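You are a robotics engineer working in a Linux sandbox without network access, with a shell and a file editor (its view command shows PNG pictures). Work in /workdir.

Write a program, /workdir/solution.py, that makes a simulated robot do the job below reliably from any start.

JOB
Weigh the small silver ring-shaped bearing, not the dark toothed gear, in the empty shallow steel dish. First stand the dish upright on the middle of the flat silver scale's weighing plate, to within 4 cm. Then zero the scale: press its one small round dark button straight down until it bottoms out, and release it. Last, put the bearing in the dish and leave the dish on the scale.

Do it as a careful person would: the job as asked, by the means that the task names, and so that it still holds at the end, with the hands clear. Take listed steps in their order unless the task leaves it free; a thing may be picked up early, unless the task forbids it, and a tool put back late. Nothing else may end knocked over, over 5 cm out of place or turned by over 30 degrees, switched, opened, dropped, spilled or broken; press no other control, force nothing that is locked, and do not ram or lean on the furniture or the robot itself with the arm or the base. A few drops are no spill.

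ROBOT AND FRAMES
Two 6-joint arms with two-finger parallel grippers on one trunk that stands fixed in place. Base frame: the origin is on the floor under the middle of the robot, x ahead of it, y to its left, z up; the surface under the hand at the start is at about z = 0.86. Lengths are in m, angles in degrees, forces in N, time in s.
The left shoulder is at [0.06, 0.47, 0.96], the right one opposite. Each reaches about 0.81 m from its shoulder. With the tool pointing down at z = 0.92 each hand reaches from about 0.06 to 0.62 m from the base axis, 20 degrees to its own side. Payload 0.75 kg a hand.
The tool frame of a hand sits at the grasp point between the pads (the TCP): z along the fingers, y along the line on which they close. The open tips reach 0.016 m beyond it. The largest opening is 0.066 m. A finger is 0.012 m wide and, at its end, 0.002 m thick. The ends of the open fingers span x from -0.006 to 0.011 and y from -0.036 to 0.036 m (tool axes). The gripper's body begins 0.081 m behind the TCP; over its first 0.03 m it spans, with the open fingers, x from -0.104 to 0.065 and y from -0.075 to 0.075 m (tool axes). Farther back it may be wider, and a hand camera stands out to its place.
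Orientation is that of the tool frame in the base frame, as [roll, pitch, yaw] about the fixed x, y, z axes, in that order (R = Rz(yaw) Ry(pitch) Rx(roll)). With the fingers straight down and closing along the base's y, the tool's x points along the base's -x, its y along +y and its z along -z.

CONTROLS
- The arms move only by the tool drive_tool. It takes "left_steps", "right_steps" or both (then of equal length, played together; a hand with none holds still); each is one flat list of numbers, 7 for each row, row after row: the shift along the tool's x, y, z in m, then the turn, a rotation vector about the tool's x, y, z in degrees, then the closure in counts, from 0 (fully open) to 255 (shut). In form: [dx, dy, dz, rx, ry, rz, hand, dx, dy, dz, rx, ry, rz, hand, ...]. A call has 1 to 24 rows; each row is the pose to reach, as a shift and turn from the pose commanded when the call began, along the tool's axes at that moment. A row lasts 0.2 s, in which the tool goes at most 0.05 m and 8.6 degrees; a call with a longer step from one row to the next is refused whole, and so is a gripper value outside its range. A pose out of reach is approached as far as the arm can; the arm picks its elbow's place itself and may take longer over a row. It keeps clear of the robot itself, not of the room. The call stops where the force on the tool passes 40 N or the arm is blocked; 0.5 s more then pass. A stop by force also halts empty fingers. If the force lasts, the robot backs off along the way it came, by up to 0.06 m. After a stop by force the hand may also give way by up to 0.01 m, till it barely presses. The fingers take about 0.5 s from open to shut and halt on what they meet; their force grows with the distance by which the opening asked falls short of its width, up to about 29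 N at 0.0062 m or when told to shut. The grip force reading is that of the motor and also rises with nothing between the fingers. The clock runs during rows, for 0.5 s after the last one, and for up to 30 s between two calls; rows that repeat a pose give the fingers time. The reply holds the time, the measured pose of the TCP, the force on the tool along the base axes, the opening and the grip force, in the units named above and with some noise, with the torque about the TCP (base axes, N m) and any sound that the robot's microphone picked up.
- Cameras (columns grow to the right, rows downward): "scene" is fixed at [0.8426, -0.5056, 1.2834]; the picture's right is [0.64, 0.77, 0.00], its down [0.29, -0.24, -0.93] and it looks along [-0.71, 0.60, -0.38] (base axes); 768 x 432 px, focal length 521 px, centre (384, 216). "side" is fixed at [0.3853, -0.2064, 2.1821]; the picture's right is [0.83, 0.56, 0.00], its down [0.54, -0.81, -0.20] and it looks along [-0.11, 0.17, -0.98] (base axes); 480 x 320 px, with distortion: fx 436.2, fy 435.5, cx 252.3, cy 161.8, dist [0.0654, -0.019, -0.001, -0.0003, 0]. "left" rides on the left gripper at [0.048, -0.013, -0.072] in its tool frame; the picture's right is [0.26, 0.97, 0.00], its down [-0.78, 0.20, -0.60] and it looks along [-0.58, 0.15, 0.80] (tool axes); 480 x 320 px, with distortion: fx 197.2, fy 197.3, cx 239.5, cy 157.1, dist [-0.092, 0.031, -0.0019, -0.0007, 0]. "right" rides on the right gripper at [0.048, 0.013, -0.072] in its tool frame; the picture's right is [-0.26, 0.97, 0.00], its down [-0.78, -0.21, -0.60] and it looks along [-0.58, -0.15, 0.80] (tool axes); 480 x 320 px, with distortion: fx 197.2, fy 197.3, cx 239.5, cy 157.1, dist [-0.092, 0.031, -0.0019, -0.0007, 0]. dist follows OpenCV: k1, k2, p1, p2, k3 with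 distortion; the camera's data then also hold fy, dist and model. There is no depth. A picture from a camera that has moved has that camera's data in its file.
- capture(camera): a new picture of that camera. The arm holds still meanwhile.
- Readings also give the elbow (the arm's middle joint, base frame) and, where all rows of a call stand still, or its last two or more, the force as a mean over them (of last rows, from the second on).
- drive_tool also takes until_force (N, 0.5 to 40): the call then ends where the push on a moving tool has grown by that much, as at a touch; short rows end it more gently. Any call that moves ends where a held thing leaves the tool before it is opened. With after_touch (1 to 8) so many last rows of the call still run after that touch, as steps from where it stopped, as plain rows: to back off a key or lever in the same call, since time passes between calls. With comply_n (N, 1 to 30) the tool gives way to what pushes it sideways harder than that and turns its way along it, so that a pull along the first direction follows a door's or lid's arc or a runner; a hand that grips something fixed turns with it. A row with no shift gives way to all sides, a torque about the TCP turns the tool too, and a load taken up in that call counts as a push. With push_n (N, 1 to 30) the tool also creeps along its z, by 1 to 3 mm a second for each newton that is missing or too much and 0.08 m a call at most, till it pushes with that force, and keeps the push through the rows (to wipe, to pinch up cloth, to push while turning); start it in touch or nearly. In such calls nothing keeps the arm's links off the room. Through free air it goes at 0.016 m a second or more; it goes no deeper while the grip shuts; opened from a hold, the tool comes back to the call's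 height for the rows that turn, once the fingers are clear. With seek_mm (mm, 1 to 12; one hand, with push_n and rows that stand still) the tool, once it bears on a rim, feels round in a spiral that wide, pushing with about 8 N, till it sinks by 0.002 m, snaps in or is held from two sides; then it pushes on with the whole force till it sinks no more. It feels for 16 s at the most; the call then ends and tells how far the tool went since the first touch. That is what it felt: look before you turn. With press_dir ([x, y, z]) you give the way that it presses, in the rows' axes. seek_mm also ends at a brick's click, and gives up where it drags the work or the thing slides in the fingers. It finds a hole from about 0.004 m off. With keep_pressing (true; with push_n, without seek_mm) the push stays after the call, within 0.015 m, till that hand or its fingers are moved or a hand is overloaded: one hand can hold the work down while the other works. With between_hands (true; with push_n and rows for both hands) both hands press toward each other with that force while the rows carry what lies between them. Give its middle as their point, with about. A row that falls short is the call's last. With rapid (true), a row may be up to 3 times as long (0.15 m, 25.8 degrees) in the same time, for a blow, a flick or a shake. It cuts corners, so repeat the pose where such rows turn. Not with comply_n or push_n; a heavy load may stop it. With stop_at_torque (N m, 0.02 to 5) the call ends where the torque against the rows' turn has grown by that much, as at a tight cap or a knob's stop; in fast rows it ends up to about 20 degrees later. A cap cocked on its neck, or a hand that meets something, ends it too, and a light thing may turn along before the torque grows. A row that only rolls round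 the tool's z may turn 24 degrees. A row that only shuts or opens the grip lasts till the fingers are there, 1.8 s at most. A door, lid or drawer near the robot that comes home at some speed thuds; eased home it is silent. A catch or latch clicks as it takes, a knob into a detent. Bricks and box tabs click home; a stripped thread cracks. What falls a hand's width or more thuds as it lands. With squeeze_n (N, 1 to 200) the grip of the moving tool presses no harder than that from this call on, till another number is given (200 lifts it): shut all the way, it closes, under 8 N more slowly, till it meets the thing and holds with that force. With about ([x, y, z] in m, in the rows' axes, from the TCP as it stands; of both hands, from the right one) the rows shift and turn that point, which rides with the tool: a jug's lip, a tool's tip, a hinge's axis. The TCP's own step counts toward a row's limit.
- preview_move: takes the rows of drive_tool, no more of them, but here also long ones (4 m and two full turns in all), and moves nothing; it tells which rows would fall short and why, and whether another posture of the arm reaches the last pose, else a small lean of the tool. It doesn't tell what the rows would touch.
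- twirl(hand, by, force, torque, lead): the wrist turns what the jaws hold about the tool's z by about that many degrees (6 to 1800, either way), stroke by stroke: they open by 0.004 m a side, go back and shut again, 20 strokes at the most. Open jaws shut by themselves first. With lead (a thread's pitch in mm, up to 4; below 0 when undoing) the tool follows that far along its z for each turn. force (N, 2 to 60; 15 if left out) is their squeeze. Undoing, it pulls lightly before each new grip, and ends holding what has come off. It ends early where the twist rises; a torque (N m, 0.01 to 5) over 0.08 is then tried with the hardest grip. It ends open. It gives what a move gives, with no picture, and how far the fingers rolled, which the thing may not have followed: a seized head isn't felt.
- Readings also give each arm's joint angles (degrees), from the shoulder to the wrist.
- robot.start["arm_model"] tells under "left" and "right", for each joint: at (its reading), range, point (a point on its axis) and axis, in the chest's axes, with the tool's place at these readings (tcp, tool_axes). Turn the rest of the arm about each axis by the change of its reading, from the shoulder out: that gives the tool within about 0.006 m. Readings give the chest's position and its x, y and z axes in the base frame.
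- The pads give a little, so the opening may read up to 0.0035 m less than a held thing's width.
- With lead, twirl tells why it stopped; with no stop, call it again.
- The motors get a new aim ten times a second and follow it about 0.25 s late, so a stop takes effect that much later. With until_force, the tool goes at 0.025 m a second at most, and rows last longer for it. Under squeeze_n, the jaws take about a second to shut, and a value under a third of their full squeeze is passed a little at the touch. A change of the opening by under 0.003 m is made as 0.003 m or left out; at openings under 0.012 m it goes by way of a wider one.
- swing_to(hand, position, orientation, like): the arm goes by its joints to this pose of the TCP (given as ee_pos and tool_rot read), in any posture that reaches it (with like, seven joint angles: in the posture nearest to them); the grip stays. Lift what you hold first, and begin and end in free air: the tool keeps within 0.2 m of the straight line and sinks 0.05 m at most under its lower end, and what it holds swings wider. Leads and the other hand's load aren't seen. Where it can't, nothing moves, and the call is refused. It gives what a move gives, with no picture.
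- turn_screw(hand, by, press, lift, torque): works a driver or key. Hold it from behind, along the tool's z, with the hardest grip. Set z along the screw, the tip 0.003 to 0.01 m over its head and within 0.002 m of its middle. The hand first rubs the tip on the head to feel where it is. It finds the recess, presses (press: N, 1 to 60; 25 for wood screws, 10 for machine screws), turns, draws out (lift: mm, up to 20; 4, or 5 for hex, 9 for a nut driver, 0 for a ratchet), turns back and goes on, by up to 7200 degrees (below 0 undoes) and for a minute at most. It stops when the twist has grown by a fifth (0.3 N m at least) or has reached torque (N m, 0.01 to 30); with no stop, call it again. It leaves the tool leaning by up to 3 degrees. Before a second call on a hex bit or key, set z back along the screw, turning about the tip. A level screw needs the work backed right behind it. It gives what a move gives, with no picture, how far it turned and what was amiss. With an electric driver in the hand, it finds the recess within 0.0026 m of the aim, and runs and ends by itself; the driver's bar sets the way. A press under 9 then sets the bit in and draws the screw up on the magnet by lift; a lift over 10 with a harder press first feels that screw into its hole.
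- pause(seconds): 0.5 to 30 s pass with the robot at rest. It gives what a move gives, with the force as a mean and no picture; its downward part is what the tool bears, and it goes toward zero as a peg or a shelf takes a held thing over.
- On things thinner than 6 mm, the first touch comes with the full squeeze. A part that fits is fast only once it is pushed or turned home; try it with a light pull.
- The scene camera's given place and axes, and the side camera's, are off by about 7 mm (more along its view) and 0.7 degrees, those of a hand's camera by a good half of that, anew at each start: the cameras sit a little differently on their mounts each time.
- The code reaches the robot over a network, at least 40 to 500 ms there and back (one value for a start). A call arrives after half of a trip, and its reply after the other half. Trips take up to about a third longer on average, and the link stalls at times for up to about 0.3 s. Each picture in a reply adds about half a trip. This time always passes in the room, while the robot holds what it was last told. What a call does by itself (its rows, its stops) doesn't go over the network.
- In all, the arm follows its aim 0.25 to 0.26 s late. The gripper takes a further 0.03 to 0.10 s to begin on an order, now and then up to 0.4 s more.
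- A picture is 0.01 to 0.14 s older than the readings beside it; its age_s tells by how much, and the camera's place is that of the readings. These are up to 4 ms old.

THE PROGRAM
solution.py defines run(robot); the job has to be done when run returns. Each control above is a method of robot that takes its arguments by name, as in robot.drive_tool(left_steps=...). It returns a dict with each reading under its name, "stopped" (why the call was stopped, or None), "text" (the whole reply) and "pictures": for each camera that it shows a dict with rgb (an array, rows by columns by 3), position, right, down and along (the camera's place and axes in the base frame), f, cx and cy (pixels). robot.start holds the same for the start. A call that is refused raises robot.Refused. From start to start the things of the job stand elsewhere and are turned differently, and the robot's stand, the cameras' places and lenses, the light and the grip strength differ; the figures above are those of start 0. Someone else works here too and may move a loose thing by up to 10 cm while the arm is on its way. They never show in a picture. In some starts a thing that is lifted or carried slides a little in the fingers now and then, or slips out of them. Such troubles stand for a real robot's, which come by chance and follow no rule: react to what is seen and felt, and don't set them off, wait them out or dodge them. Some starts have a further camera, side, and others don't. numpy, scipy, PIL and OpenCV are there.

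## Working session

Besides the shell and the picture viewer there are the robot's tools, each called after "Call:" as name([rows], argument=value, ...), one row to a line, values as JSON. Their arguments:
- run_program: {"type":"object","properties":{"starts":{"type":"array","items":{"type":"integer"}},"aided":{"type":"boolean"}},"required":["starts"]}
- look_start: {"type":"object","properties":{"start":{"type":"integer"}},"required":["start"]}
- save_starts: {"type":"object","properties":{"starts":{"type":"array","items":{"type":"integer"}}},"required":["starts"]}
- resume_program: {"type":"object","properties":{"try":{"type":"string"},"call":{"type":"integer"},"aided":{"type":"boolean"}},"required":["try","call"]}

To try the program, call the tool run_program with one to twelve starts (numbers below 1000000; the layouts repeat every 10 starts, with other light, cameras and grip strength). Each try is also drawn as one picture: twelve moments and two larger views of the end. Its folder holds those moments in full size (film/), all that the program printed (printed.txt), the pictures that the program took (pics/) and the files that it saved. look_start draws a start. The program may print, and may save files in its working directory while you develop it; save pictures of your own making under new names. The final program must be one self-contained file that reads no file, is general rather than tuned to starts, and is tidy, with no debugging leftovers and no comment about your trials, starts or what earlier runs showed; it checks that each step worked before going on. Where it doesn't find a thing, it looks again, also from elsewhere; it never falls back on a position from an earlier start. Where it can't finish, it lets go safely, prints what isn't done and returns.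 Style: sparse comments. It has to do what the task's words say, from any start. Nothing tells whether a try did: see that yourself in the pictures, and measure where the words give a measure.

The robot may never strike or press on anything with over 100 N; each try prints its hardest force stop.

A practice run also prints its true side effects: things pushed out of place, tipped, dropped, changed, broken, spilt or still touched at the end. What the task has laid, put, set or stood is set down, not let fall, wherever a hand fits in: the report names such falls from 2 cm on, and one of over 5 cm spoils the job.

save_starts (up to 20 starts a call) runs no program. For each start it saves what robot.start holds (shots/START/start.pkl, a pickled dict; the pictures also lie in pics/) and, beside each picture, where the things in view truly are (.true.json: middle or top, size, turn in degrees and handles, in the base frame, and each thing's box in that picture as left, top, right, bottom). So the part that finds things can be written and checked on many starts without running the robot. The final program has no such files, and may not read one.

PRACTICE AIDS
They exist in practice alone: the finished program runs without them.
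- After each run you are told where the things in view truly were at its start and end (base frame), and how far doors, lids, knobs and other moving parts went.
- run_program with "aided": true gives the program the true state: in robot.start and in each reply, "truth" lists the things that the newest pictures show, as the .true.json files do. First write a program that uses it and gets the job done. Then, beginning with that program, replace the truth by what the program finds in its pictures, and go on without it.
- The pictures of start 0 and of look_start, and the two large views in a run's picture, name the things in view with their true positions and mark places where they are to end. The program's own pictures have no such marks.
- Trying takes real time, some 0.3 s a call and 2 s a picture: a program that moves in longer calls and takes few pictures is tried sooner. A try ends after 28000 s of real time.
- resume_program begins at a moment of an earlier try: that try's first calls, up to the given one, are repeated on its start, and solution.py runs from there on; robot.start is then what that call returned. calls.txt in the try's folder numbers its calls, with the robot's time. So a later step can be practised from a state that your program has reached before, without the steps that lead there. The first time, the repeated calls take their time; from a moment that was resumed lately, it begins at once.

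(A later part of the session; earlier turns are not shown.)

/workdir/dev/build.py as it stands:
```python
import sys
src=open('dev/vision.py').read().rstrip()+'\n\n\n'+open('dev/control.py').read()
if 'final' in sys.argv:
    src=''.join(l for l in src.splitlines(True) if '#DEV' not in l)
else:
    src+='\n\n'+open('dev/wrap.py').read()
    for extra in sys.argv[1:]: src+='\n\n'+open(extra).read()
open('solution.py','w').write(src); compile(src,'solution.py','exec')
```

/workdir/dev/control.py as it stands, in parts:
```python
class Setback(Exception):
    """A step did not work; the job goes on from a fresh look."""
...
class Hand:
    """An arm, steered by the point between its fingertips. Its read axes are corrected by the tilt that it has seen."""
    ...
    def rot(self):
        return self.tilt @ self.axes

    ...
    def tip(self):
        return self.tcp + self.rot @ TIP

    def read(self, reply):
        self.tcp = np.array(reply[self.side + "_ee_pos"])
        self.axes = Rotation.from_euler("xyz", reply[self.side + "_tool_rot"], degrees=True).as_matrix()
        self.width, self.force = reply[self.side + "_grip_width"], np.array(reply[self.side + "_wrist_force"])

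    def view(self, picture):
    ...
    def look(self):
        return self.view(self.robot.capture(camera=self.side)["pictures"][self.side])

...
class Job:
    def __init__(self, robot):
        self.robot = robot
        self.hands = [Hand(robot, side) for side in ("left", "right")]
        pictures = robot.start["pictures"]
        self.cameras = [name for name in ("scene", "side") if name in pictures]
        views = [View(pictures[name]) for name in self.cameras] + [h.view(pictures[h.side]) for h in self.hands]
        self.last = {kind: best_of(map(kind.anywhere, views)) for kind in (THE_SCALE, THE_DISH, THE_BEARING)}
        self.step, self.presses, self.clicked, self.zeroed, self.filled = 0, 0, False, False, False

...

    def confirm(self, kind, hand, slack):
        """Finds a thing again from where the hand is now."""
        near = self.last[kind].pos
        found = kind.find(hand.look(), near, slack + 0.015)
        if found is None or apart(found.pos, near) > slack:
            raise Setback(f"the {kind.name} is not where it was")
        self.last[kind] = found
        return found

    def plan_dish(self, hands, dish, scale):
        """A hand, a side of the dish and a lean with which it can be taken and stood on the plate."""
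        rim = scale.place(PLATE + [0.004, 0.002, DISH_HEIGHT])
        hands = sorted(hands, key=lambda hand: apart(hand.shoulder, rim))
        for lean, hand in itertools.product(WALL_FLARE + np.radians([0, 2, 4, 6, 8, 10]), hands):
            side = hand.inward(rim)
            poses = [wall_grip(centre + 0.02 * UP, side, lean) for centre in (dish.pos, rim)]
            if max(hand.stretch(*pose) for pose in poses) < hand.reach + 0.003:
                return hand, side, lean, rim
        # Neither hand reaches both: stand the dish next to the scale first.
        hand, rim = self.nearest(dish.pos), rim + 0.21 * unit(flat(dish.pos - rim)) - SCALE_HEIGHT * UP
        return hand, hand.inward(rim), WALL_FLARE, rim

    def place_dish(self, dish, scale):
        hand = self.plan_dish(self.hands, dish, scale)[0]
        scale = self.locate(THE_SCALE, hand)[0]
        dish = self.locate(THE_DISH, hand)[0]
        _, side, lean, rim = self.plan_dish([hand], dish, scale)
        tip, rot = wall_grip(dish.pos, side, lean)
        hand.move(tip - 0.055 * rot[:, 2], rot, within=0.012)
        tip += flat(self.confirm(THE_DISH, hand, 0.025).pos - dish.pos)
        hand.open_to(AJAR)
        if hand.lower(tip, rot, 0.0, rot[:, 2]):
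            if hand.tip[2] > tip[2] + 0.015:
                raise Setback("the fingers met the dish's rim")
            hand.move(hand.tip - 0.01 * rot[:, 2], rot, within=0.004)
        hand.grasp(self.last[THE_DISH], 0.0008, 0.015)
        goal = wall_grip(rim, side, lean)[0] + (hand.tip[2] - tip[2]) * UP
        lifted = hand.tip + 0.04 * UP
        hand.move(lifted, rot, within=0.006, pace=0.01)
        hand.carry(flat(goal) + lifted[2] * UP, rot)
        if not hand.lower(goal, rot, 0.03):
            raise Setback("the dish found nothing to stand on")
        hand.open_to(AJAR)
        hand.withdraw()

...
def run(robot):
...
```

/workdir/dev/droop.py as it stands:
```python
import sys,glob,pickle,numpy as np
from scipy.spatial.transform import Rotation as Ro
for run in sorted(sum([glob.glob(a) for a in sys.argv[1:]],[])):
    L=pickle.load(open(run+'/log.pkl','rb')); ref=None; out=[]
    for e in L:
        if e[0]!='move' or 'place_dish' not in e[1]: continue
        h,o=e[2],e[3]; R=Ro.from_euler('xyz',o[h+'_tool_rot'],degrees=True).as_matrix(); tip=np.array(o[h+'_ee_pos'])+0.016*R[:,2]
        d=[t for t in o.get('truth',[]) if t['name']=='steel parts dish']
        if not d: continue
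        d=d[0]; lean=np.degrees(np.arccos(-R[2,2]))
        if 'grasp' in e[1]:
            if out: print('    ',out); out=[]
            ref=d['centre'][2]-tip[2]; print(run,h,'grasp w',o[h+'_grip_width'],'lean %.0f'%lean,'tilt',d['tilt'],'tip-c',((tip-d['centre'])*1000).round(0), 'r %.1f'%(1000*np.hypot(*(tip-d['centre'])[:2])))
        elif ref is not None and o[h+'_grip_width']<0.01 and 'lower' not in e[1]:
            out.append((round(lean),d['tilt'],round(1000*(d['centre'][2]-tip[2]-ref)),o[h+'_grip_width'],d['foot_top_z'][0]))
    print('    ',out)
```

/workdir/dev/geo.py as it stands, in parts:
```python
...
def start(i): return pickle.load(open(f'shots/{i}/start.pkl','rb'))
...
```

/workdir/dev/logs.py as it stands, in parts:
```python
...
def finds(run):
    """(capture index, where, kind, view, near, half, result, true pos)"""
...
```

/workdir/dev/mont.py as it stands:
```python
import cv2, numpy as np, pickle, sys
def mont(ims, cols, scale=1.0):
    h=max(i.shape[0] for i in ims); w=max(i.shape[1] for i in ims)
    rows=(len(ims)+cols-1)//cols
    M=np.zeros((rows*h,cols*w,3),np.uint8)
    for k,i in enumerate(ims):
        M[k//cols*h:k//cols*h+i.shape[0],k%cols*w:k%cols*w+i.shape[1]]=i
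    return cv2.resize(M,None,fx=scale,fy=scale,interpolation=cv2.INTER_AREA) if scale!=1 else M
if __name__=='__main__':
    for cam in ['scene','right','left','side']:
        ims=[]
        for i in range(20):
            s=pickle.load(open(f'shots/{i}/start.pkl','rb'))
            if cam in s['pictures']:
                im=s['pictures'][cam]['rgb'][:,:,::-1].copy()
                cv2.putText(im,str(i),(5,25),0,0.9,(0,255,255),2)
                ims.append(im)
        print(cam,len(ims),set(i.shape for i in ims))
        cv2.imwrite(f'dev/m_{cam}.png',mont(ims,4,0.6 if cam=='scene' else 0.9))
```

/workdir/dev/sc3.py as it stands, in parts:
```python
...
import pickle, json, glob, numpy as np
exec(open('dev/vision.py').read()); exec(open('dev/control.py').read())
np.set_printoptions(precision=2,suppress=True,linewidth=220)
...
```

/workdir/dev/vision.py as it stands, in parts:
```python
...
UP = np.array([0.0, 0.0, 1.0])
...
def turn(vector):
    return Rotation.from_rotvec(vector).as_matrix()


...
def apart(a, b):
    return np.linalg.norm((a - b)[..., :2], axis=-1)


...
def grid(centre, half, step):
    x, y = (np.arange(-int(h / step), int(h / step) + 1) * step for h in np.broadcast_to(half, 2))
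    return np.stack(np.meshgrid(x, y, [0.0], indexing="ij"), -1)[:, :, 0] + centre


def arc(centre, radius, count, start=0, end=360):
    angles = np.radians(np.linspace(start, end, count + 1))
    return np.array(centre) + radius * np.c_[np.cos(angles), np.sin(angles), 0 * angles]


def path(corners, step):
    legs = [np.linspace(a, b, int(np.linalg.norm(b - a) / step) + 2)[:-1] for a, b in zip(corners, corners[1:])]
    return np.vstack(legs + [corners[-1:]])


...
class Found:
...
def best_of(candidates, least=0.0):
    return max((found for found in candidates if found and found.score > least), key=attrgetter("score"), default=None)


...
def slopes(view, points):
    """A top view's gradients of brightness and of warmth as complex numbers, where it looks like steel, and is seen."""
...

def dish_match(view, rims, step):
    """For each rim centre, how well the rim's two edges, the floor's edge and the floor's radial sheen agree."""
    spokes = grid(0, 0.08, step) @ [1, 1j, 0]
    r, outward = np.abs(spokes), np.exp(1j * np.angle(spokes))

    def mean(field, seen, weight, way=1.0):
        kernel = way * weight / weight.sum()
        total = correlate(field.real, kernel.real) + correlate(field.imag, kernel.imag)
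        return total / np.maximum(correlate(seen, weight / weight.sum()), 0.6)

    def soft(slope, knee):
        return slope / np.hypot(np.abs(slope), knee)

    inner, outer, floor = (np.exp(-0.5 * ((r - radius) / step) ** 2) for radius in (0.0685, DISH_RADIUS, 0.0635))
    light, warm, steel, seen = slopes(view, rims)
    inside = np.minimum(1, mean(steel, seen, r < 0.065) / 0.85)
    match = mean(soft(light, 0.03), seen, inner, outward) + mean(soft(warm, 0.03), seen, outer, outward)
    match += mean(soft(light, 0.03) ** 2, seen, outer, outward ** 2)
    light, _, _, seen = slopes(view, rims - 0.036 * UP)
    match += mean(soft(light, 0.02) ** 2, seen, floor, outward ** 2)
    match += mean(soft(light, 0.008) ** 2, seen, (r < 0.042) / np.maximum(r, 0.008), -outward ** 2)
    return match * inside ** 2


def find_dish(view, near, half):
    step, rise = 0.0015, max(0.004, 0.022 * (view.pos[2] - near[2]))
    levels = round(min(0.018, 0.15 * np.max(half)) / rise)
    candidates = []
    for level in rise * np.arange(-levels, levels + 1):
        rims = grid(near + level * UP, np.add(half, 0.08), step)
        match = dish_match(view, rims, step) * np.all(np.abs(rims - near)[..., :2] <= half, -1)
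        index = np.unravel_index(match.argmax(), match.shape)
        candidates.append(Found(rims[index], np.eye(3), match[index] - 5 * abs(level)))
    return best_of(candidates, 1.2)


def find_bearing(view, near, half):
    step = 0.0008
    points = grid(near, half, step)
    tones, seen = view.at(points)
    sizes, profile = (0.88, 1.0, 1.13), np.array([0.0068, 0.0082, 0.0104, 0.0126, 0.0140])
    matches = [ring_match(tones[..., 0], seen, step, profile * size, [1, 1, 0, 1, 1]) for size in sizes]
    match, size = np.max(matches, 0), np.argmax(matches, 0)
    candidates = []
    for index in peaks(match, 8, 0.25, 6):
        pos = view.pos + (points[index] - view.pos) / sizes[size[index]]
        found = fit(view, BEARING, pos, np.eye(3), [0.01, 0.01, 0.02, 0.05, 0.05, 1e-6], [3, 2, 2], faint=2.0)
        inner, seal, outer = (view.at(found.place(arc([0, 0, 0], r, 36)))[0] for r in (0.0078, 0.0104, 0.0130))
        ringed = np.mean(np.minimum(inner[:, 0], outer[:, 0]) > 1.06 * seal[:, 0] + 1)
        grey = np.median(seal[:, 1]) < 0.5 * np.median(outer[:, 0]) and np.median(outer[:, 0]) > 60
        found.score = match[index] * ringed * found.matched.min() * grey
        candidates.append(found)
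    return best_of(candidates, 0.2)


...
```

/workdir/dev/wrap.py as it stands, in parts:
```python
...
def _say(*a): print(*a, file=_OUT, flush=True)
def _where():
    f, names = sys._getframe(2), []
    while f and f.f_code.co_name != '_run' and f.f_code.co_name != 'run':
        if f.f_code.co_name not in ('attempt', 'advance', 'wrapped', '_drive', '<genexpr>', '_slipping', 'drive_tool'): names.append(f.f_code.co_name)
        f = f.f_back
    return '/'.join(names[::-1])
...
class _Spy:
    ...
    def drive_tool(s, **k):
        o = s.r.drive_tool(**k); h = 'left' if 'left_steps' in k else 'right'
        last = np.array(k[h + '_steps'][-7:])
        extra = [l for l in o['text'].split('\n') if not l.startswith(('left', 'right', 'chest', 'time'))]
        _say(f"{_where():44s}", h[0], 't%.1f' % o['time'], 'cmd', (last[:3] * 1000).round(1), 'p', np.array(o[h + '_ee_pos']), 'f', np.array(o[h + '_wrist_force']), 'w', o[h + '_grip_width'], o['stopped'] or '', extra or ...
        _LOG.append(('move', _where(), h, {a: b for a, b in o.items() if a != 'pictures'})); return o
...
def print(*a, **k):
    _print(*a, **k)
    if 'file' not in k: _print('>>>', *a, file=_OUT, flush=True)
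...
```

View /workdir/dev/v.png

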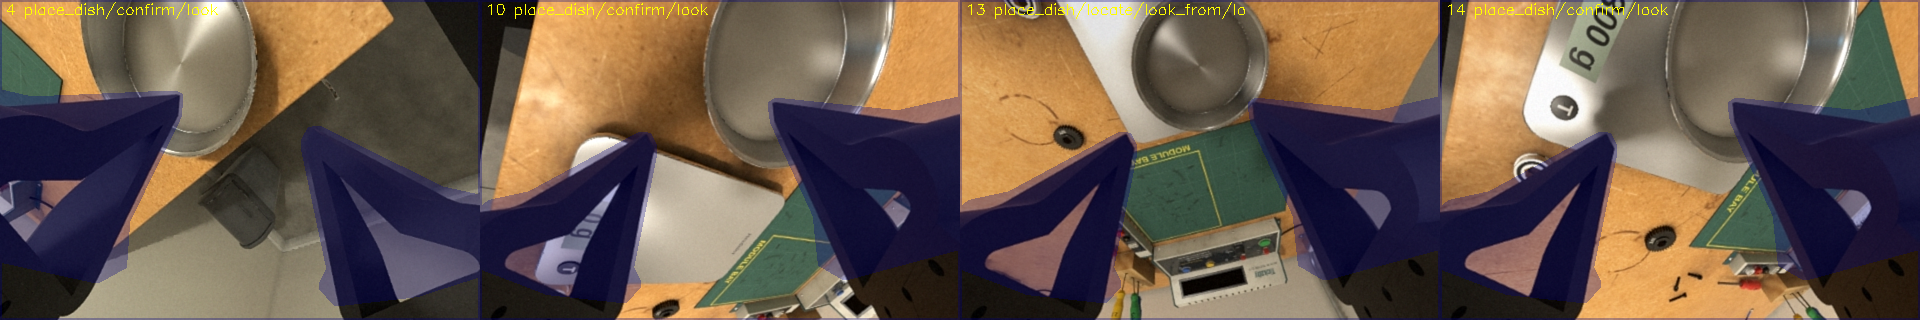

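```bash
cd /workdir; python - <<'E'
v=open('dev/vision.py').read()
a=v.index("def find_dish("); b=v.index("def find_bearing(")
v=v[:a]+'''def dish_candidates(view, near, half, depth, rot):
    step, rise = 0.0015, max(0.004, 0.022 * (view.pos[2] - near[2]))
    offsets = grid(0, np.add(half, 0.08), step)
    for level in rise * np.arange(-round(depth / rise), round(depth / rise) + 1):
        rims = near + (offsets + level * UP) @ rot.T
        match = dish_match(view, rims, rot[:, 2], step) * np.all(np.abs(offsets[..., :2]) <= half, -1)
        index = np.unravel_index(match.argmax(), match.shape)
        yield Found(rims[index], rot, match[index] - 5 * abs(level) - 10 * (1 - rot[2, 2]))


def find_dish(view, near, half):
    """The dish's rim; it stands level, or is tipped by the scale's edge."""
    level = best_of(dish_candidates(view, near, half, min(0.018, 0.15 * np.max(half)), np.eye(3)), 0.6)
    if level is None:
        return None
    tips = turn(arc([0, 0, 0], np.radians(13), 8)[:-1]) if level.score < 2.2 else []
    tipped = (found for rot in tips for found in dish_candidates(view, level.pos, 0.015, 0.01, rot))
    return best_of([level, *tipped], 1.2)


'''+v[b:]
v=v.replace("def dish_match(view, rims, step):","def dish_match(view, rims, axis, step):").replace("slopes(view, rims - 0.036 * UP)","slopes(view, rims - 0.036 * axis)")
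open('dev/vision.py','w').write(v)
E
cat > dev/dt.py <<'E'
import sys,glob,time; sys.path.insert(0,'dev')
from logs import *
from multiprocessing import Pool
cv2.setNumThreads(1)
def one(run):
    out=[]
    for n,w,kind,v,near,half,r,t in finds(run):
        if kind!='dish' or t is None or ('222' in run and n>12): continue
        t0=time.process_time()
        level=best_of(dish_candidates(v,near,half,min(0.018,0.15*np.max(half)),np.eye(3)),0.0)
        if level is None: continue
        tp=best_of(f for rot in turn(arc([0,0,0],np.radians(13),8)[:-1]) for f in dish_candidates(v,level.pos,0.015,0.01,rot))
        out.append((run[-3:],n,w[:18],level.score,tp.score if tp else 0,((level.pos-t)*1000).round(),tp and ((tp.pos-t)*1000).round(),tp and tp.rot[:2,2].round(2),time.process_time()-t0,apart(level.pos,t)))
    return out
if __name__=='__main__':
    R=sum(Pool(4).map(one,sorted(sum([glob.glob(a) for a in sys.argv[1:]],[]))),[])
    for r in R:
        if r[4]>r[3]-0.25 or r[-1]>0.04: print(*r[:3],'%.2f %.2f'%r[3:5],*r[5:8])
    print(len(R),np.mean([r[8] for r in R]))
E
time python dev/dt.py 'runs/00[78]_*'
```

```text
102 3 place_dish/locate/ 3.36 3.11 [ 1. -3.  0.] [-4. -7. -1.] [-0.16 -0.16]
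102 4 place_dish/confirm 0.49 0.59 [20.  6. -8.] [ 33.   4. -14.] [0.16 0.16]
102 6 locate/look_from/l 2.33 2.21 [  4.  -3. -10.] [  8.   2. -12.] [0.16 0.16]
102 7 locate/look_from/l 3.40 3.19 [-2. -3.  0.] [ -4. -11.   3.] [ 0.   -0.22]
102 19 put_bearing/confir 2.14 1.98 [ 2. -7. -4.] [12. -7. -2.] [ 0.22 -0.  ]
113 13 put_bearing/confir 1.80 1.68 [-5.  2. -2.] [ 9.  2. -1.] [ 0.22 -0.  ]
127 1 locate/look_from/l 3.45 3.25 [0. 6. 0.] [ 0.  0. -1.] [ 0.   -0.22]
127 3 place_dish/locate/ 3.43 3.23 [-3.  3.  0.] [-5. -1. -1.] [-0.16 -0.16]
127 13 put_bearing/confir 1.90 1.70 [-6. -2. -2.] [ 8. -1. -1.] [ 0.22 -0.  ]
127 14 locate/look_from/l 1.68 1.46 [-2.  1.  3.] [-13.   3.   0.] [-0.22  0.  ]
130 1 locate/look_from/l 3.36 3.11 [-4.  1.  0.] [-6. -5.  4.] [ 0.   -0.22]
130 3 place_dish/locate/ 3.40 3.18 [2. 2. 0.] [-2. -2. -1.] [-0.16 -0.16]
130 13 put_bearing/confir 1.81 1.64 [-5. -3. -1.] [ 8. -9.  0.] [ 0.16 -0.16]
141 4 place_dish/confirm 1.83 1.76 [ 2. -1.  0.] [ 6. -2. -3.] [-0.16  0.16]
141 13 put_bearing/confir 2.03 1.79 [ 1. -4. -3.] [11. -4. -2.] [ 0.22 -0.  ]
159 13 put_bearing/confir 2.16 1.94 [ 0.  2. -4.] [10.  2. -2.] [ 0.22 -0.  ]
165 1 locate/look_from/l 3.37 3.26 [15. 20.  0.] [13. 18. -6.] [-0.16 -0.16]
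165 3 place_dish/locate/ 3.44 3.27 [ 8.  9. -5.] [ 8.  3. -1.] [ 0.   -0.22]
165 13 put_bearing/confir 2.03 1.89 [ 6. -7. -4.] [14. -6. -2.] [ 0.22 -0.  ]
176 1 locate/look_from/l 3.39 3.18 [1. 5. 0.] [ 1. -1. -1.] [ 0.   -0.22]
176 3 place_dish/locate/ 3.34 3.12 [-3.  2.  0.] [-1. -4. -1.] [ 0.   -0.22]
188 13 put_bearing/confir 1.91 1.75 [-3.  2. -2.] [ 9.  3. -1.] [ 0.22 -0.  ]
t54 13 put_bearing/confir 2.16 1.99 [ 3. -3. -1.] [11. -3.  1.] [ 0.22 -0.  ]
200 3 place_dish/locate/ 3.36 3.14 [4. 4. 0.] [-1. -1. -1.] [-0.16 -0.16]
211 4 place_dish/confirm 1.81 1.65 [-4. -3.  8.] [ 7.  0. -1.] [0.   0.22]
211 6 locate/look_from/l 3.05 2.90 [ 0. -4.  0.] [-3. -3. -7.] [-0.22  0.  ]
211 25 put_bearing/confir 2.20 2.05 [ 0. -5. -4.] [ 9. -5. -2.] [ 0.22 -0.  ]
222 3 place_dish/locate/ 3.39 3.14 [ 1. -4.  0.] [-5. -7. -1.] [-0.16 -0.16]
222 5 locate/look_from/l 0.80 0.63 [ -82. -107.    5.] [ -85. -102.    6.] [ 0.22 -0.  ]
222 6 locate/look_from/l 1.54 1.57 [ -6. -14.  -3.] [-1. -5.  1.] [0.   0.22]
222 7 locate/look_from/l 1.83 1.72 [  5.  -9. -12.] [ -1.  -4. -14.] [-0.16  0.16]
222 9 place_dish/locate/ 1.90 1.81 [  5. -11. -10.] [ -2.  -4. -12.] [-0.16  0.16]
222 11 locate/look_from/l 0.65 0.47 [ -79. -106.    5.] [ -82. -103.    6.] [ 0.22 -0.  ]
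222 12 locate/look_from/l 1.86 1.75 [  6.  -8. -15.] [ -2.  -4. -12.] [-0.16  0.16]
233 1 locate/look_from/l 3.18 3.04 [-2.  9. -2.] [-6.  4. -3.] [-0.16 -0.16]
233 19 put_bearing/confir 1.72 1.54 [-2.  0. -4.] [-12.  -9.  -3.] [-0.16 -0.16]
246 1 locate/look_from/l 3.29 3.13 [1. 5. 1.] [ 1. -1. -0.] [ 0.   -0.22]
246 3 place_dish/locate/ 3.39 3.16 [-3.  1.  1.] [-1. -5. -0.] [ 0.   -0.22]
246 6 locate/look_from/l 3.11 2.92 [2. 0. 1.] [-1.  2. -6.] [-0.22  0.  ]
246 7 locate/look_from/l 3.37 3.17 [-1.  0.  1.] [ 0. -6. -1.] [ 0.   -0.22]
246 9 place_dish/locate/ 3.31 3.07 [-1.  0.  1.] [ 0. -6. -1.] [ 0.   -0.22]
258 3 place_dish/locate/ 3.31 3.11 [ 3. -2.  0.] [ 3. -8. -1.] [ 0.   -0.22]
258 6 locate/look_from/l 3.21 3.03 [-1. -4.  1.] [-6. -7.  0.] [-0.16 -0.16]
258 14 place_dish/confirm 1.21 1.04 [-0.  1. -7.] [  4.  -0. -14.] [-0.22  0.  ]
258 29 put_bearing/confir 2.08 1.85 [1. 2. 2.] [7. 1. 0.] [ 0.22 -0.  ]
143 2.2436121721748257
real	2m52.240s
user	5m19.412s
sys	0m3.639s
```

```bash
cd /workdir; python - <<'E'
v=open('dev/vision.py').read(); o=open('dev/vision_v1.py').read()
v=v[:v.index("def dish_match(")]+o[o.index("def dish_match("):o.index("def find_bearing(")]+v[v.index("def find_bearing("):]
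open('dev/vision.py','w').write(v)
c=open('dev/control.py').read()
def rep(a,b):
    global c
    assert c.count(a)==1,(c.count(a),a)
    c=c.replace(a,b)
a=c.index("    def confirm("); b=c.index("    def plan_dish(")
c=c[:a]+'''    def confirm(self, kind, hand, slack):
        """Finds a thing again from close by. Missed twice at a place where it shows from above, it is only hard to see."""
        near = self.last[kind].pos
        found = kind.find(hand.look(), near, slack + 0.015)
        if found and apart(found.pos, near) < slack:
            self.last[kind] = found
        elif not any(apart(near, place) < 0.015 for place in self.missed[kind]):
            self.missed[kind].append(near)
            raise Setback(f"the {kind.name} was not seen where it was expected")
        return self.last[kind]

'''+c[b:]
rep('''        self.step, self.presses,''','''        self.missed = {kind: [] for kind in self.last}
        self.step, self.presses,''')
rep('''            if hand.tip[2] > tip[2] + 0.015:
                raise Setback("the fingers met the dish's rim")
''','')
open('dev/control.py','w').write(c)
E
cat > dev/x_edge.py <<'E'
import random
_gap = [random.Random().uniform(0.0, 0.045)]
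print('edge gap', round(_gap[0], 3))
_carry = Hand.carry
def _edge(self, tip, rot):
    if _gap and self.load and self.load.width < 0.01:
        T = {t['name']: t for t in _SPY.start['truth']}
        goal = T['parts scale pan']['top'][1] + 0.085 + _gap.pop()
        share = (T['steel parts dish']['centre'][1] - goal) / (self.tip[1] - tip[1])
        _carry(self, self.tip + share * (tip - self.tip), rot)
        _SPY.r.drive_tool(**{self.side + '_steps': [0, 0, 0, 0, 0, 0, 60] * 3}); _say('SLIP')
    _carry(self, tip, rot)
Hand.carry = _edge
E
sed -i "s/'_slipping', 'drive_tool')/'_slipping', 'drive_tool', '_edge')/" dev/wrap.py
python dev/build.py dev/x_edge.py
```

```text
(no output)
```

Call:
run_program(starts=[262,274,285,296,307,319], aided=true)

```text
start 262: the program ran to its end; ended at 227 s after 176 calls; force stops 0; side effects: none; picture: runs/009_start262/film.png
truly, at the start (base frame, m): steel parts dish middle [0.433, 0.147, 0.881], turned 141.0 degrees; parts scale pan top [0.388, -0.15, 0.878], turned -90.0 degrees; parts scale tare button middle [0.284, -0.205, 0.879], slid to -0.0 (shut 0.0, open 0.002); flanged bearing middle [0.279, -0.324, 0.864], turned 166.0 degrees; parts scale middle [0.37, -0.15, 0.869], turned -90.0 degrees; spur gear middle [0.44, -0.33, 0.866], turned -90.0 degrees; cap screw middle [0.537, -0.438, 0.864], turned -152.0 degrees; cap screw middle [0.564, -0.415, 0.864], turned -97.0 degrees; rubber test mat middle [0.655, -0.153, 0.861], turned -90.0 degrees; gear drawer middle [0.455, -0.11, 0.71], slid to 0.0 (shut 0.0, open 0.4)
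truly, at the end (base frame, m): steel parts dish middle [0.396, -0.148, 0.899], turned 131.0 degrees; parts scale pan top [0.388, -0.15, 0.878], turned -90.0 degrees; parts scale tare button middle [0.284, -0.205, 0.879], slid to -0.0 (shut 0.0, open 0.002); flanged bearing middle [0.397, -0.149, 0.896], turned 164.0 degrees; spur gear middle [0.44, -0.33, 0.866], turned -90.0 degrees; parts scale middle [0.37, -0.15, 0.869], turned -90.0 degrees; cap screw middle [0.537, -0.438, 0.864], turned -152.0 degrees; cap screw middle [0.564, -0.415, 0.864], turned -97.0 degrees; cap screw middle [0.57, -0.487, 0.864], turned -42.0 degrees
truly, parts that move: parts scale tare button slides from 0 (shut) to 2 (open) mm: -0 at the start, -0 to 2 on the way, -0 at the end; gear drawer slides from 0 (shut) to 400 (open) mm: 0 at the start, 0 to 0 on the way, 0 at the end; wheel drawer slides from 0 (shut) to 400 (open) mm: 0 at the start, 0 to 0 on the way, 0 at the end
edge gap 0.036
Setback: the dish was not seen where it was expected.
Setback: the right hand lost its load.
Setback: the dish was not seen where it was expected.
digits 2
Done: the bearing lies in the dish on the zeroed scale.

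start 274: the program ran to its end; ended at 258 s after 165 calls; force stops 0; side effects: none; picture: runs/009_start274/film.png
truly, at the start (base frame, m): steel parts dish middle [0.356, 0.148, 0.881], turned -140.0 degrees; parts scale pan top [0.438, -0.1, 0.878], turned -90.0 degrees; parts scale tare button middle [0.334, -0.155, 0.879], slid to -0.0 (shut 0.0, open 0.002); flanged bearing middle [0.3, -0.287, 0.864], turned 57.0 degrees; parts scale middle [0.42, -0.1, 0.869], turned -90.0 degrees; spur gear middle [0.49, -0.28, 0.866], turned -90.0 degrees; cap screw middle [0.587, -0.388, 0.864], turned -152.0 degrees; cap screw middle [0.614, -0.365, 0.864], turned -97.0 degrees; gear drawer middle [0.505, -0.06, 0.71], slid to 0.0 (shut 0.0, open 0.4)
truly, at the end (base frame, m): steel parts dish middle [0.435, -0.098, 0.899], turned -144.0 degrees; parts scale pan top [0.438, -0.1, 0.878], turned -90.0 degrees; parts scale tare button middle [0.334, -0.155, 0.879], slid to -0.0 (shut 0.0, open 0.002); flanged bearing middle [0.441, -0.101, 0.896], turned 57.0 degrees; spur gear middle [0.49, -0.28, 0.866], turned -90.0 degrees; parts scale middle [0.42, -0.1, 0.869], turned -90.0 degrees; cap screw middle [0.587, -0.388, 0.864], turned -152.0 degrees; cap screw middle [0.614, -0.365, 0.864], turned -97.0 degrees; cap screw middle [0.62, -0.437, 0.864], turned -42.0 degrees
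truly, parts that move: parts scale tare button slides from 0 (shut) to 2 (open) mm: -0 at the start, -0 to 2 on the way, -0 at the end; gear drawer slides from 0 (shut) to 400 (open) mm: 0 at the start, 0 to 0 on the way, 0 at the end; wheel drawer slides from 0 (shut) to 400 (open) mm: 0 at the start, 0 to 0 on the way, 0 at the end
edge gap 0.018
Setback: the right hand lost its load.
Setback: the dish was not seen where it was expected.
digits 2
Done: the bearing lies in the dish on the zeroed scale.

start 285: the program ran to its end; ended at 221 s after 149 calls; force stops 0; side effects: none; picture: runs/009_start285/film.png
truly, at the start (base frame, m): steel parts dish middle [0.345, 0.16, 0.881], turned -44.0 degrees; parts scale pan top [0.388, -0.1, 0.878], turned -90.0 degrees; parts scale tare button middle [0.284, -0.155, 0.879], slid to -0.0 (shut 0.0, open 0.002); flanged bearing middle [0.312, -0.294, 0.864], turned -40.0 degrees; parts scale middle [0.37, -0.1, 0.869], turned -90.0 degrees; spur gear middle [0.44, -0.28, 0.866], turned -90.0 degrees; cap screw middle [0.537, -0.388, 0.864], turned -152.0 degrees; cap screw middle [0.564, -0.365, 0.864], turned -97.0 degrees; gear drawer middle [0.455, -0.06, 0.71], slid to 0.0 (shut 0.0, open 0.4); rubber test mat middle [0.655, -0.103, 0.861], turned -90.0 degrees; cap screw middle [0.57, -0.437, 0.864], turned -42.0 degrees
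truly, at the end (base frame, m): steel parts dish middle [0.398, -0.099, 0.899], turned -47.0 degrees; parts scale pan top [0.388, -0.101, 0.878], turned -90.0 degrees; parts scale tare button middle [0.284, -0.156, 0.879], slid to -0.0 (shut 0.0, open 0.002); flanged bearing middle [0.398, -0.099, 0.896], turned -23.0 degrees; spur gear middle [0.44, -0.28, 0.866], turned -90.0 degrees; parts scale middle [0.37, -0.101, 0.869], turned -90.0 degrees; cap screw middle [0.537, -0.388, 0.864], turned -152.0 degrees; cap screw middle [0.564, -0.365, 0.864], turned -97.0 degrees; cap screw middle [0.57, -0.437, 0.864], turned -42.0 degrees
truly, parts that move: parts scale tare button slides from 0 (shut) to 2 (open) mm: -0 at the start, -0 to 2 on the way, -0 at the end; gear drawer slides from 0 (shut) to 400 (open) mm: 0 at the start, 0 to 0 on the way, 0 at the end; wheel drawer slides from 0 (shut) to 400 (open) mm: 0 at the start, 0 to 0 on the way, 0 at the end
edge gap 0.04
Setback: the left hand lost its load.
digits 2
Done: the bearing lies in the dish on the zeroed scale.

start 296: the program ran to its end; ended at 270 s after 184 calls; force stops 0; side effects: none; picture: runs/009_start296/film.png
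truly, at the start (base frame, m): steel parts dish middle [0.409, 0.25, 0.881], turned -85.0 degrees; parts scale pan top [0.388, -0.05, 0.878], turned -90.0 degrees; parts scale tare button middle [0.284, -0.105, 0.879], slid to -0.0 (shut 0.0, open 0.002); flanged bearing middle [0.25, -0.309, 0.864], turned -38.0 degrees; parts scale middle [0.37, -0.05, 0.869], turned -90.0 degrees; spur gear middle [0.44, -0.23, 0.866], turned -90.0 degrees; cap screw middle [0.537, -0.338, 0.864], turned -152.0 degrees; gear drawer middle [0.455, -0.01, 0.71], slid to 0.0 (shut 0.0, open 0.4); cap screw middle [0.564, -0.315, 0.864], turned -97.0 degrees; rubber test mat middle [0.655, -0.053, 0.861], turned -90.0 degrees
truly, at the end (base frame, m): steel parts dish middle [0.393, -0.044, 0.899], turned -66.0 degrees; parts scale pan top [0.388, -0.05, 0.878], turned -90.0 degrees; parts scale tare button middle [0.284, -0.105, 0.879], slid to -0.0 (shut 0.0, open 0.002); flanged bearing middle [0.392, -0.046, 0.896], turned -33.0 degrees; spur gear middle [0.44, -0.23, 0.866], turned -90.0 degrees; cap screw middle [0.537, -0.338, 0.864], turned -152.0 degrees; parts scale middle [0.37, -0.05, 0.869], turned -90.0 degrees; cap screw middle [0.564, -0.315, 0.864], turned -97.0 degrees; cap screw middle [0.57, -0.387, 0.864], turned -42.0 degrees
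truly, parts that move: parts scale tare button slides from 0 (shut) to 2 (open) mm: -0 at the start, -0 to 2 on the way, -0 at the end; gear drawer slides from 0 (shut) to 400 (open) mm: 0 at the start, 0 to 0 on the way, 0 at the end; wheel drawer slides from 0 (shut) to 400 (open) mm: 0 at the start, 0 to 0 on the way, 0 at the end
edge gap 0.017
Setback: the left hand lost its load.
Setback: the dish was not seen where it was expected.
Setback: the right hand missed its grip.
digits 2
Done: the bearing lies in the dish on the zeroed scale.

start 307: the program ran to its end; ended at 231 s after 154 calls; force stops 0; side effects: none; picture: runs/009_start307/film.png
truly, at the start (base frame, m): steel parts dish middle [0.331, 0.186, 0.881], turned 6.0 degrees; parts scale pan top [0.388, -0.1, 0.878], turned -90.0 degrees; parts scale tare button middle [0.284, -0.155, 0.879], slid to -0.0 (shut 0.0, open 0.002); flanged bearing middle [0.362, -0.31, 0.864], turned 87.0 degrees; parts scale middle [0.37, -0.1, 0.869], turned -90.0 degrees; spur gear middle [0.44, -0.28, 0.866], turned -90.0 degrees; gear drawer middle [0.455, -0.06, 0.71], slid to 0.0 (shut 0.0, open 0.4); cap screw middle [0.537, -0.388, 0.864], turned -152.0 degrees; cap screw middle [0.564, -0.365, 0.864], turned -97.0 degrees
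truly, at the end (base frame, m): steel parts dish middle [0.393, -0.092, 0.899], turned 7.0 degrees; parts scale pan top [0.388, -0.101, 0.878], turned -90.0 degrees; parts scale tare button middle [0.284, -0.156, 0.879], slid to -0.0 (shut 0.0, open 0.002); flanged bearing middle [0.392, -0.093, 0.896], turned 86.0 degrees; spur gear middle [0.44, -0.28, 0.866], turned -90.0 degrees; parts scale middle [0.37, -0.101, 0.869], turned -90.0 degrees; cap screw middle [0.537, -0.388, 0.864], turned -152.0 degrees; cap screw middle [0.564, -0.365, 0.864], turned -97.0 degrees; cap screw middle [0.57, -0.437, 0.864], turned -42.0 degrees
truly, parts that move: parts scale tare button slides from 0 (shut) to 2 (open) mm: -0 at the start, -0 to 2 on the way, -0 at the end; gear drawer slides from 0 (shut) to 400 (open) mm: 0 at the start, 0 to 0 on the way, 0 at the end; wheel drawer slides from 0 (shut) to 400 (open) mm: 0 at the start, 0 to 0 on the way, 0 at the end
edge gap 0.037
Setback: the left hand lost its load.
digits 2
Done: the bearing lies in the dish on the zeroed scale.

start 319: the program ran to its end; ended at 218 s after 164 calls; force stops 0; side effects: none; picture: runs/009_start319/film.png
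truly, at the start (base frame, m): steel parts dish middle [0.444, 0.104, 0.881], turned 168.0 degrees; parts scale pan top [0.438, -0.1, 0.878], turned -90.0 degrees; parts scale tare button middle [0.334, -0.155, 0.879], slid to -0.0 (shut 0.0, open 0.002); flanged bearing middle [0.345, -0.301, 0.864], turned -47.0 degrees; parts scale middle [0.42, -0.1, 0.869], turned -90.0 degrees; spur gear middle [0.49, -0.28, 0.866], turned -90.0 degrees; cap screw middle [0.587, -0.388, 0.864], turned -152.0 degrees; cap screw middle [0.614, -0.365, 0.864], turned -97.0 degrees; gear drawer middle [0.505, -0.06, 0.71], slid to 0.0 (shut 0.0, open 0.4)
truly, at the end (base frame, m): steel parts dish middle [0.451, -0.106, 0.899], turned 155.0 degrees; parts scale pan top [0.438, -0.1, 0.878], turned -90.0 degrees; parts scale tare button middle [0.334, -0.155, 0.879], slid to -0.0 (shut 0.0, open 0.002); flanged bearing middle [0.45, -0.108, 0.896], turned -48.0 degrees; spur gear middle [0.49, -0.28, 0.866], turned -90.0 degrees; parts scale middle [0.42, -0.1, 0.869], turned -90.0 degrees; cap screw middle [0.587, -0.388, 0.864], turned -152.0 degrees; cap screw middle [0.614, -0.365, 0.864], turned -97.0 degrees; cap screw middle [0.62, -0.437, 0.864], turned -42.0 degrees
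truly, parts that move: parts scale tare button slides from 0 (shut) to 2 (open) mm: -0 at the start, -0 to 2 on the way, -0 at the end; gear drawer slides from 0 (shut) to 400 (open) mm: 0 at the start, 0 to 0 on the way, 0 at the end; wheel drawer slides from 0 (shut) to 400 (open) mm: 0 at the start, 0 to 0 on the way, 0 at the end
edge gap 0.037
Setback: the right hand lost its load.
Setback: the dish was not seen where it was expected.
digits 2
Done: the bearing lies in the dish on the zeroed scale.
```

```bash
cd /workdir; python dev/summ.py 'runs/009_*' | cut -c1-520; python dev/droop.py 'runs/009_*' | cut -c1-200
```

```text
009_start262 foot (0.845, 0.925) tilt (4, 14) bz (0.937, 0.946) rel [(0.875, 3), (0.892, 3)] F [17.7, 15.7, 17.2, 14.3] free 26 w [0.0025, 0.0025, 0.0276] (0.002, True)
       {'s': 0.98, 'd': 1.8, 'dc': 1.93, 'sc': 0.81, 'b': 0.7, 'bc': 0.85} none {'d': 2, 'dc': 3} [('dish', 'place_dish/move', [-53, 2, 0])]
009_start274 foot (0.842, 0.921) tilt (3, 18) bz (0.937, 0.947) rel [(0.874, 4), (0.891, 3)] F [8.6, 13.8, 19.2, 15.7] free 30 w [0.0026, 0.0035, 0.0285] (0.002, True)
       {'s': 0.91, 'd': 1.52, 'dc': 1.92, 'sc': 0.77, 'b': 0.72, 'bc': 0.86} none {'d': 2, 'dc': 2} []
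009_start285 foot (0.854, 0.914) tilt (2, 5) bz (0.936, 0.947) rel [(0.874, 4), (0.892, 1)] F [16.5, 13.8, 21.4, 14.4] free 26 w [0.0024, 0.0025, 0.0281] (0.002, True)
       {'s': 0.93, 'd': 1.77, 'dc': 1.25, 'sc': 0.81, 'b': 0.71, 'bc': 0.86} none {'d': 1} []
009_start296 foot (0.85, 0.908) tilt (3, 18) bz (0.937, 0.941) rel [(0.877, 2), (0.894, 3)] F [14.0, 12.1, 22.3, 13.6] free 23 w [0.0024, 0.0, 0.0462, 0.0024, 0.028] (0.002, True)
       {'s': 0.97, 'd': 1.25, 'dc': 1.5, 'sc': 0.78, 'b': 0.72, 'bc': 0.85} none {'d': 3, 'dc': 2} [('dish', 'place_dish/lower', [-8, 8, -5]), ('scale', 'place_dish/lower', [0, 7, 19]), ('dish', 'place_dish/lower', [9, 6, -5]), ('scale', 'place_dish/lower', [0, -8, -24])]
009_start307 foot (0.856, 0.918) tilt (1, 5) bz (0.937, 0.95) rel [(0.875, 3), (0.892, 3)] F [12.4, 11.1, 18.1, 12.6] free 25 w [0.0024, 0.0024, 0.0286] (0.002, True)
       {'s': 0.95, 'd': 1.61, 'dc': 1.34, 'sc': 0.86, 'b': 0.76, 'bc': 0.85} none {'d': 1, 'b': 2} []
009_start319 foot (0.849, 0.923) tilt (2, 14) bz (0.937, 0.946) rel [(0.873, 6), (0.893, 2)] F [10.0, 11.7, 17.6, 15.0] free 28 w [0.0038, 0.0023, 0.0286] (0.002, True)
       {'s': 0.88, 'd': 1.65, 'dc': 1.56, 'sc': 0.8, 'b': 0.69, 'bc': 0.84} none {'d': 2, 'dc': 2} []
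runs/009_start262 right grasp w 0.0025 lean 26 tilt 8 tip-c [-44. -50.  -5.] r 66.8
     [(24, 5, -2, 0.0025, 0.871), (24, 6, -2, 0.0025, 0.882), (26, 8, 0, 0.0025, 0.899), (26, 8, 1, 0.0025, 0.903), (26, 7, 0, 0.0025, 0.903), (26, 7, 1, 0.0025, 0.901), (27, 14, -49, 0.0, 0.845)]
runs/009_start262 right grasp w 0.0025 lean 20 tilt 4 tip-c [-43. -51.  -6.] r 66.4
     [(19, 4, 0, 0.0025, 0.909), (19, 4, -1, 0.0025, 0.916), (20, 4, 1, 0.0025, 0.925), (20, 4, 1, 0.0025, 0.92)]
runs/009_start274 right grasp w 0.0026 lean 22 tilt 4 tip-c [-38. -55.  -7.] r 66.8
     [(20, 1, -3, 0.0026, 0.876), (21, 2, -2, 0.0026, 0.881), (22, 4, -1, 0.0026, 0.898), (23, 4, 0, 0.0026, 0.904), (22, 3, -2, 0.0026, 0.901), (22, 3, -2, 0.0026, 0.898), (23, 18, -42, 0.0, 0.842)]
runs/009_start274 right grasp w 0.0035 lean 21 tilt 6 tip-c [-37. -55.  -4.] r 66.2
     [(19, 7, -1, 0.0035, 0.9), (20, 6, 0, 0.0035, 0.911), (21, 6, 0, 0.0035, 0.921), (20, 6, 0, 0.0034, 0.913)]
runs/009_start285 left grasp w 0.0024 lean 20 tilt 2 tip-c [-29.  59.  -3.] r 66.0
     [(17, 0, -3, 0.0024, 0.882), (20, 2, -3, 0.0022, 0.895), (22, 4, -1, 0.0022, 0.908), (20, 2, -3, 0.0022, 0.895), (21, 5, -42, 0.0, 0.854)]
runs/009_start285 right grasp w 0.0025 lean 19 tilt 3 tip-c [-34. -58.  -1.] r 67.4
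     [(19, 3, 0, 0.0025, 0.896), (20, 3, 1, 0.0025, 0.907), (20, 4, 2, 0.0025, 0.914), (19, 4, 3, 0.0025, 0.908)]
runs/009_start296 left grasp w 0.0024 lean 21 tilt 4 tip-c [-33.  57.  -3.] r 66.0
     [(18, 2, -5, 0.0024, 0.879), (21, 4, -1, 0.0024, 0.895), (22, 5, -1, 0.0024, 0.906), (21, 4, -6, 0.0024, 0.89), (21, 4, -7, 0.0024, 0.89), (21, 18, -35, 0.0, 0.85)]
runs/009_start296 right grasp w 0.0 lean 18 tilt 5 tip-c [-46. -98.  -2.] r 108.5
runs/009_start296 right grasp w 0.0462 lean 18 tilt 5 tip-c [-45. -98.  -2.] r 108.0
runs/009_start296 right grasp w 0.0024 lean 18 tilt 3 tip-c [-36. -62.   3.] r 71.5
     [(17, 4, -3, 0.0024, 0.884), (18, 4, -8, 0.0021, 0.894), (19, 3, -6, 0.0024, 0.908), (19, 4, -7, 0.0024, 0.901)]
runs/009_start307 left grasp w 0.0024 lean 21 tilt 2 tip-c [-36.  57.  -0.] r 67.2
     [(18, 2, -3, 0.0024, 0.88), (20, 1, 0, 0.0024, 0.898), (22, 3, 1, 0.0024, 0.906), (21, 1, 0, 0.0024, 0.899), (21, 1, -1, 0.0024, 0.898), (21, 5, -41, 0.0, 0.856)]
runs/009_start307 right grasp w 0.0024 lean 21 tilt 2 tip-c [-39. -53.   4.] r 66.1
     [(20, 2, -2, 0.0024, 0.896), (21, 2, 0, 0.0024, 0.906), (23, 3, 2, 0.0024, 0.918), (22, 2, 1, 0.0024, 0.912)]
runs/009_start319 right grasp w 0.0038 lean 24 tilt 3 tip-c [-51. -38.  -3.] r 63.3
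     [(23, 1, -2, 0.0038, 0.878), (23, 1, -2, 0.0038, 0.885), (25, 2, 0, 0.0038, 0.898), (25, 3, 0, 0.0038, 0.902), (25, 2, 0, 0.0036, 0.902), (26, 14, -48, 0.0, 0.849)]
runs/009_start319 right grasp w 0.0023 lean 23 tilt 6 tip-c [-49. -38.  -1.] r 62.0
     [(22, 6, -2, 0.0023, 0.896), (22, 6, -1, 0.0023, 0.909), (23, 6, 0, 0.0023, 0.923), (23, 6, 0, 0.0023, 0.915)]
```

```bash
cd /workdir; sed -n '/^SLIP/,/missed its grip/p' runs/009_start296/out.txt | grep -v "locate.*drive\|find scale\|count_d" | cut -c1-150 | tail -32; grep -B2 -A1 "find bearing" runs/009_start307/out.txt | grep -v "drive" | cut -c1-130 | sed -n 8,30p; python dev/logs.py runs/009_start296 6,7,8,9,10,11,12,13,14,15,16,17
```

```text
    find dish 1.29 [0.401  0.0434 0.8996] err [ -0.  -14.6 -14.4]
place_dish/locate/look_from/look             CAPTURE 7 right
place_dish/locate/look_from/look             CAPTURE 8 right
    find dish 1.35 [0.407  0.0464 0.8972] err [  6.  -11.6 -16.8]
place_dish/move/drive                        r t76.9 cmd [ 31.3 -47.8  98.4] p [ 0.3565 -0.0231  0.9462] f [2.  2.  6.1] w 0.0661  
place_dish/confirm/look                      CAPTURE 9 right
    find dish None
>>> Setback: the dish was not seen where it was expected.
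locate/look_from/look                        CAPTURE 10 right
    find dish None
locate/look_from/look                        CAPTURE 11 left
    find dish 2.12 [0.398  0.0569 0.9116] err [-3.  -1.1 -2.4]
place_dish/locate/look_from/look             CAPTURE 12 right
place_dish/locate/look_from/look             CAPTURE 13 right
    find dish 1.25 [0.3995 0.0404 0.9071] err [ -1.5 -17.6  -6.9]
place_dish/move/drive                        r t98.7 cmd [ 33.4 -62.8  79.1] p [ 0.3495 -0.0305  0.9365] f [11.5 16.5  0.1] w 0.0661  
place_dish/move/drive                        r t99.7 cmd [  1.9   2.8 -15.8] p [ 0.3477 -0.0311  0.9531] f [ 9.5 14.3 -1.4] w 0.0661  
place_dish/confirm/look                      CAPTURE 14 right
    find dish None
place_dish/open_to/drive                     r t101.9 cmd [0. 0. 0.] p [ 0.3468 -0.0314  0.9524] f [10.1 15.3 -0.7] w 0.0458  
place_dish/lower/drive                       r t103.0 cmd [0.  0.1 8. ] p [ 0.348  -0.0295  0.9531] f [ 7.2 10.2  2.9] w 0.0458  
place_dish/lower/drive                       r t104.1 cmd [-0.2 -1.6  8. ] p [ 0.3487 -0.0287  0.9518] f [-1.2 -2.9  2.3] w 0.0458  
place_dish/lower/drive                       r t105.2 cmd [-0.1 -2.   8.1] p [ 0.348  -0.0276  0.9448] f [-4.3 -7.8  1.2] w 0.0458  
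place_dish/lower/drive                       r t106.3 cmd [-1.  -0.3  8. ] p [ 0.3494 -0.0247  0.9392] f [0.1 2.8 6. ] w 0.0458  
place_dish/lower/drive                       r t107.3 cmd [-1.5 -1.   8. ] p [ 0.3513 -0.0239  0.9339] f [ -8.9 -12.9   3.2] w 0.0458  
place_dish/lower/drive                       r t108.4 cmd [-0.8 -0.7  8. ] p [ 0.3526 -0.0234  0.9296] f [-10.9 -14.8   5.8] w 0.0458  
place_dish/lower/drive                       r t109.7 cmd [-0.3 -0.3  8. ] p [ 0.3553 -0.0212  0.9244] f [ -8. -10.  10.] w 0.0458  
place_dish/lower/drive                       r t110.7 cmd [ 0.2 -1.3  8.1] p [ 0.3561 -0.0175  0.9185] f [-7.1 -9.3  5.5] w 0.0462  
place_dish/lower/drive                       r t111.8 cmd [-0.9 -2.   8.1] p [ 0.3573 -0.019   0.8999] f [1.2 2.9 5.7] w 0.0458  
place_dish/grasp/open_to/drive               r t113.7 cmd [0. 0. 0.] p [ 0.3575 -0.0194  0.8984] f [-4.  -4.1  2.6] w 0.0  
place_dish/grasp/open_to/drive               r t115.9 cmd [0. 0. 0.] p [ 0.3579 -0.0191  0.8987] f [4.9 6.  4.4] w 0.0462  
>>> Setback: the right hand missed its grip.
    find dish 1.97 [ 0.3887 -0.0935  0.9224] err [-4.3 -2.5  2.4]
locate/guesses                               CAPTURE 15 scene
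    find bearing None
locate/guesses                               CAPTURE 16 side
    find bearing None
locate/guesses/look_from/look                CAPTURE 17 right
    find bearing 0.85 [ 0.3687 -0.3143  0.8731] err [ 6.7 -4.3  4.1]
locate/look_from/look                        CAPTURE 18 right
    find bearing 0.89 [ 0.3616 -0.3138  0.8705] err [-0.4 -3.8  1.5]
     clear_yaw 0.0
take_bearing/confirm/look                    CAPTURE 19 right
    find bearing 0.88 [ 0.3611 -0.3116  0.8701] err [-0.9 -1.6  1.1]
take_bearing/confirm/look                    CAPTURE 20 right
    find bearing 0.86 [ 0.3613 -0.3112  0.8701] err [-0.7 -1.2  1.1]
--
take_bearing/confirm/look                    CAPTURE 21 right
    find bearing 0.85 [ 0.3612 -0.31    0.8695] err [-0.8 -0.   0.5]
--
locate/look_from/look                        CAPTURE 24 right
    find bearing 0.76 [ 0.3911 -0.0959  0.903 ] err [-0.9 -2.9  2. ]
>>> digits 2
```

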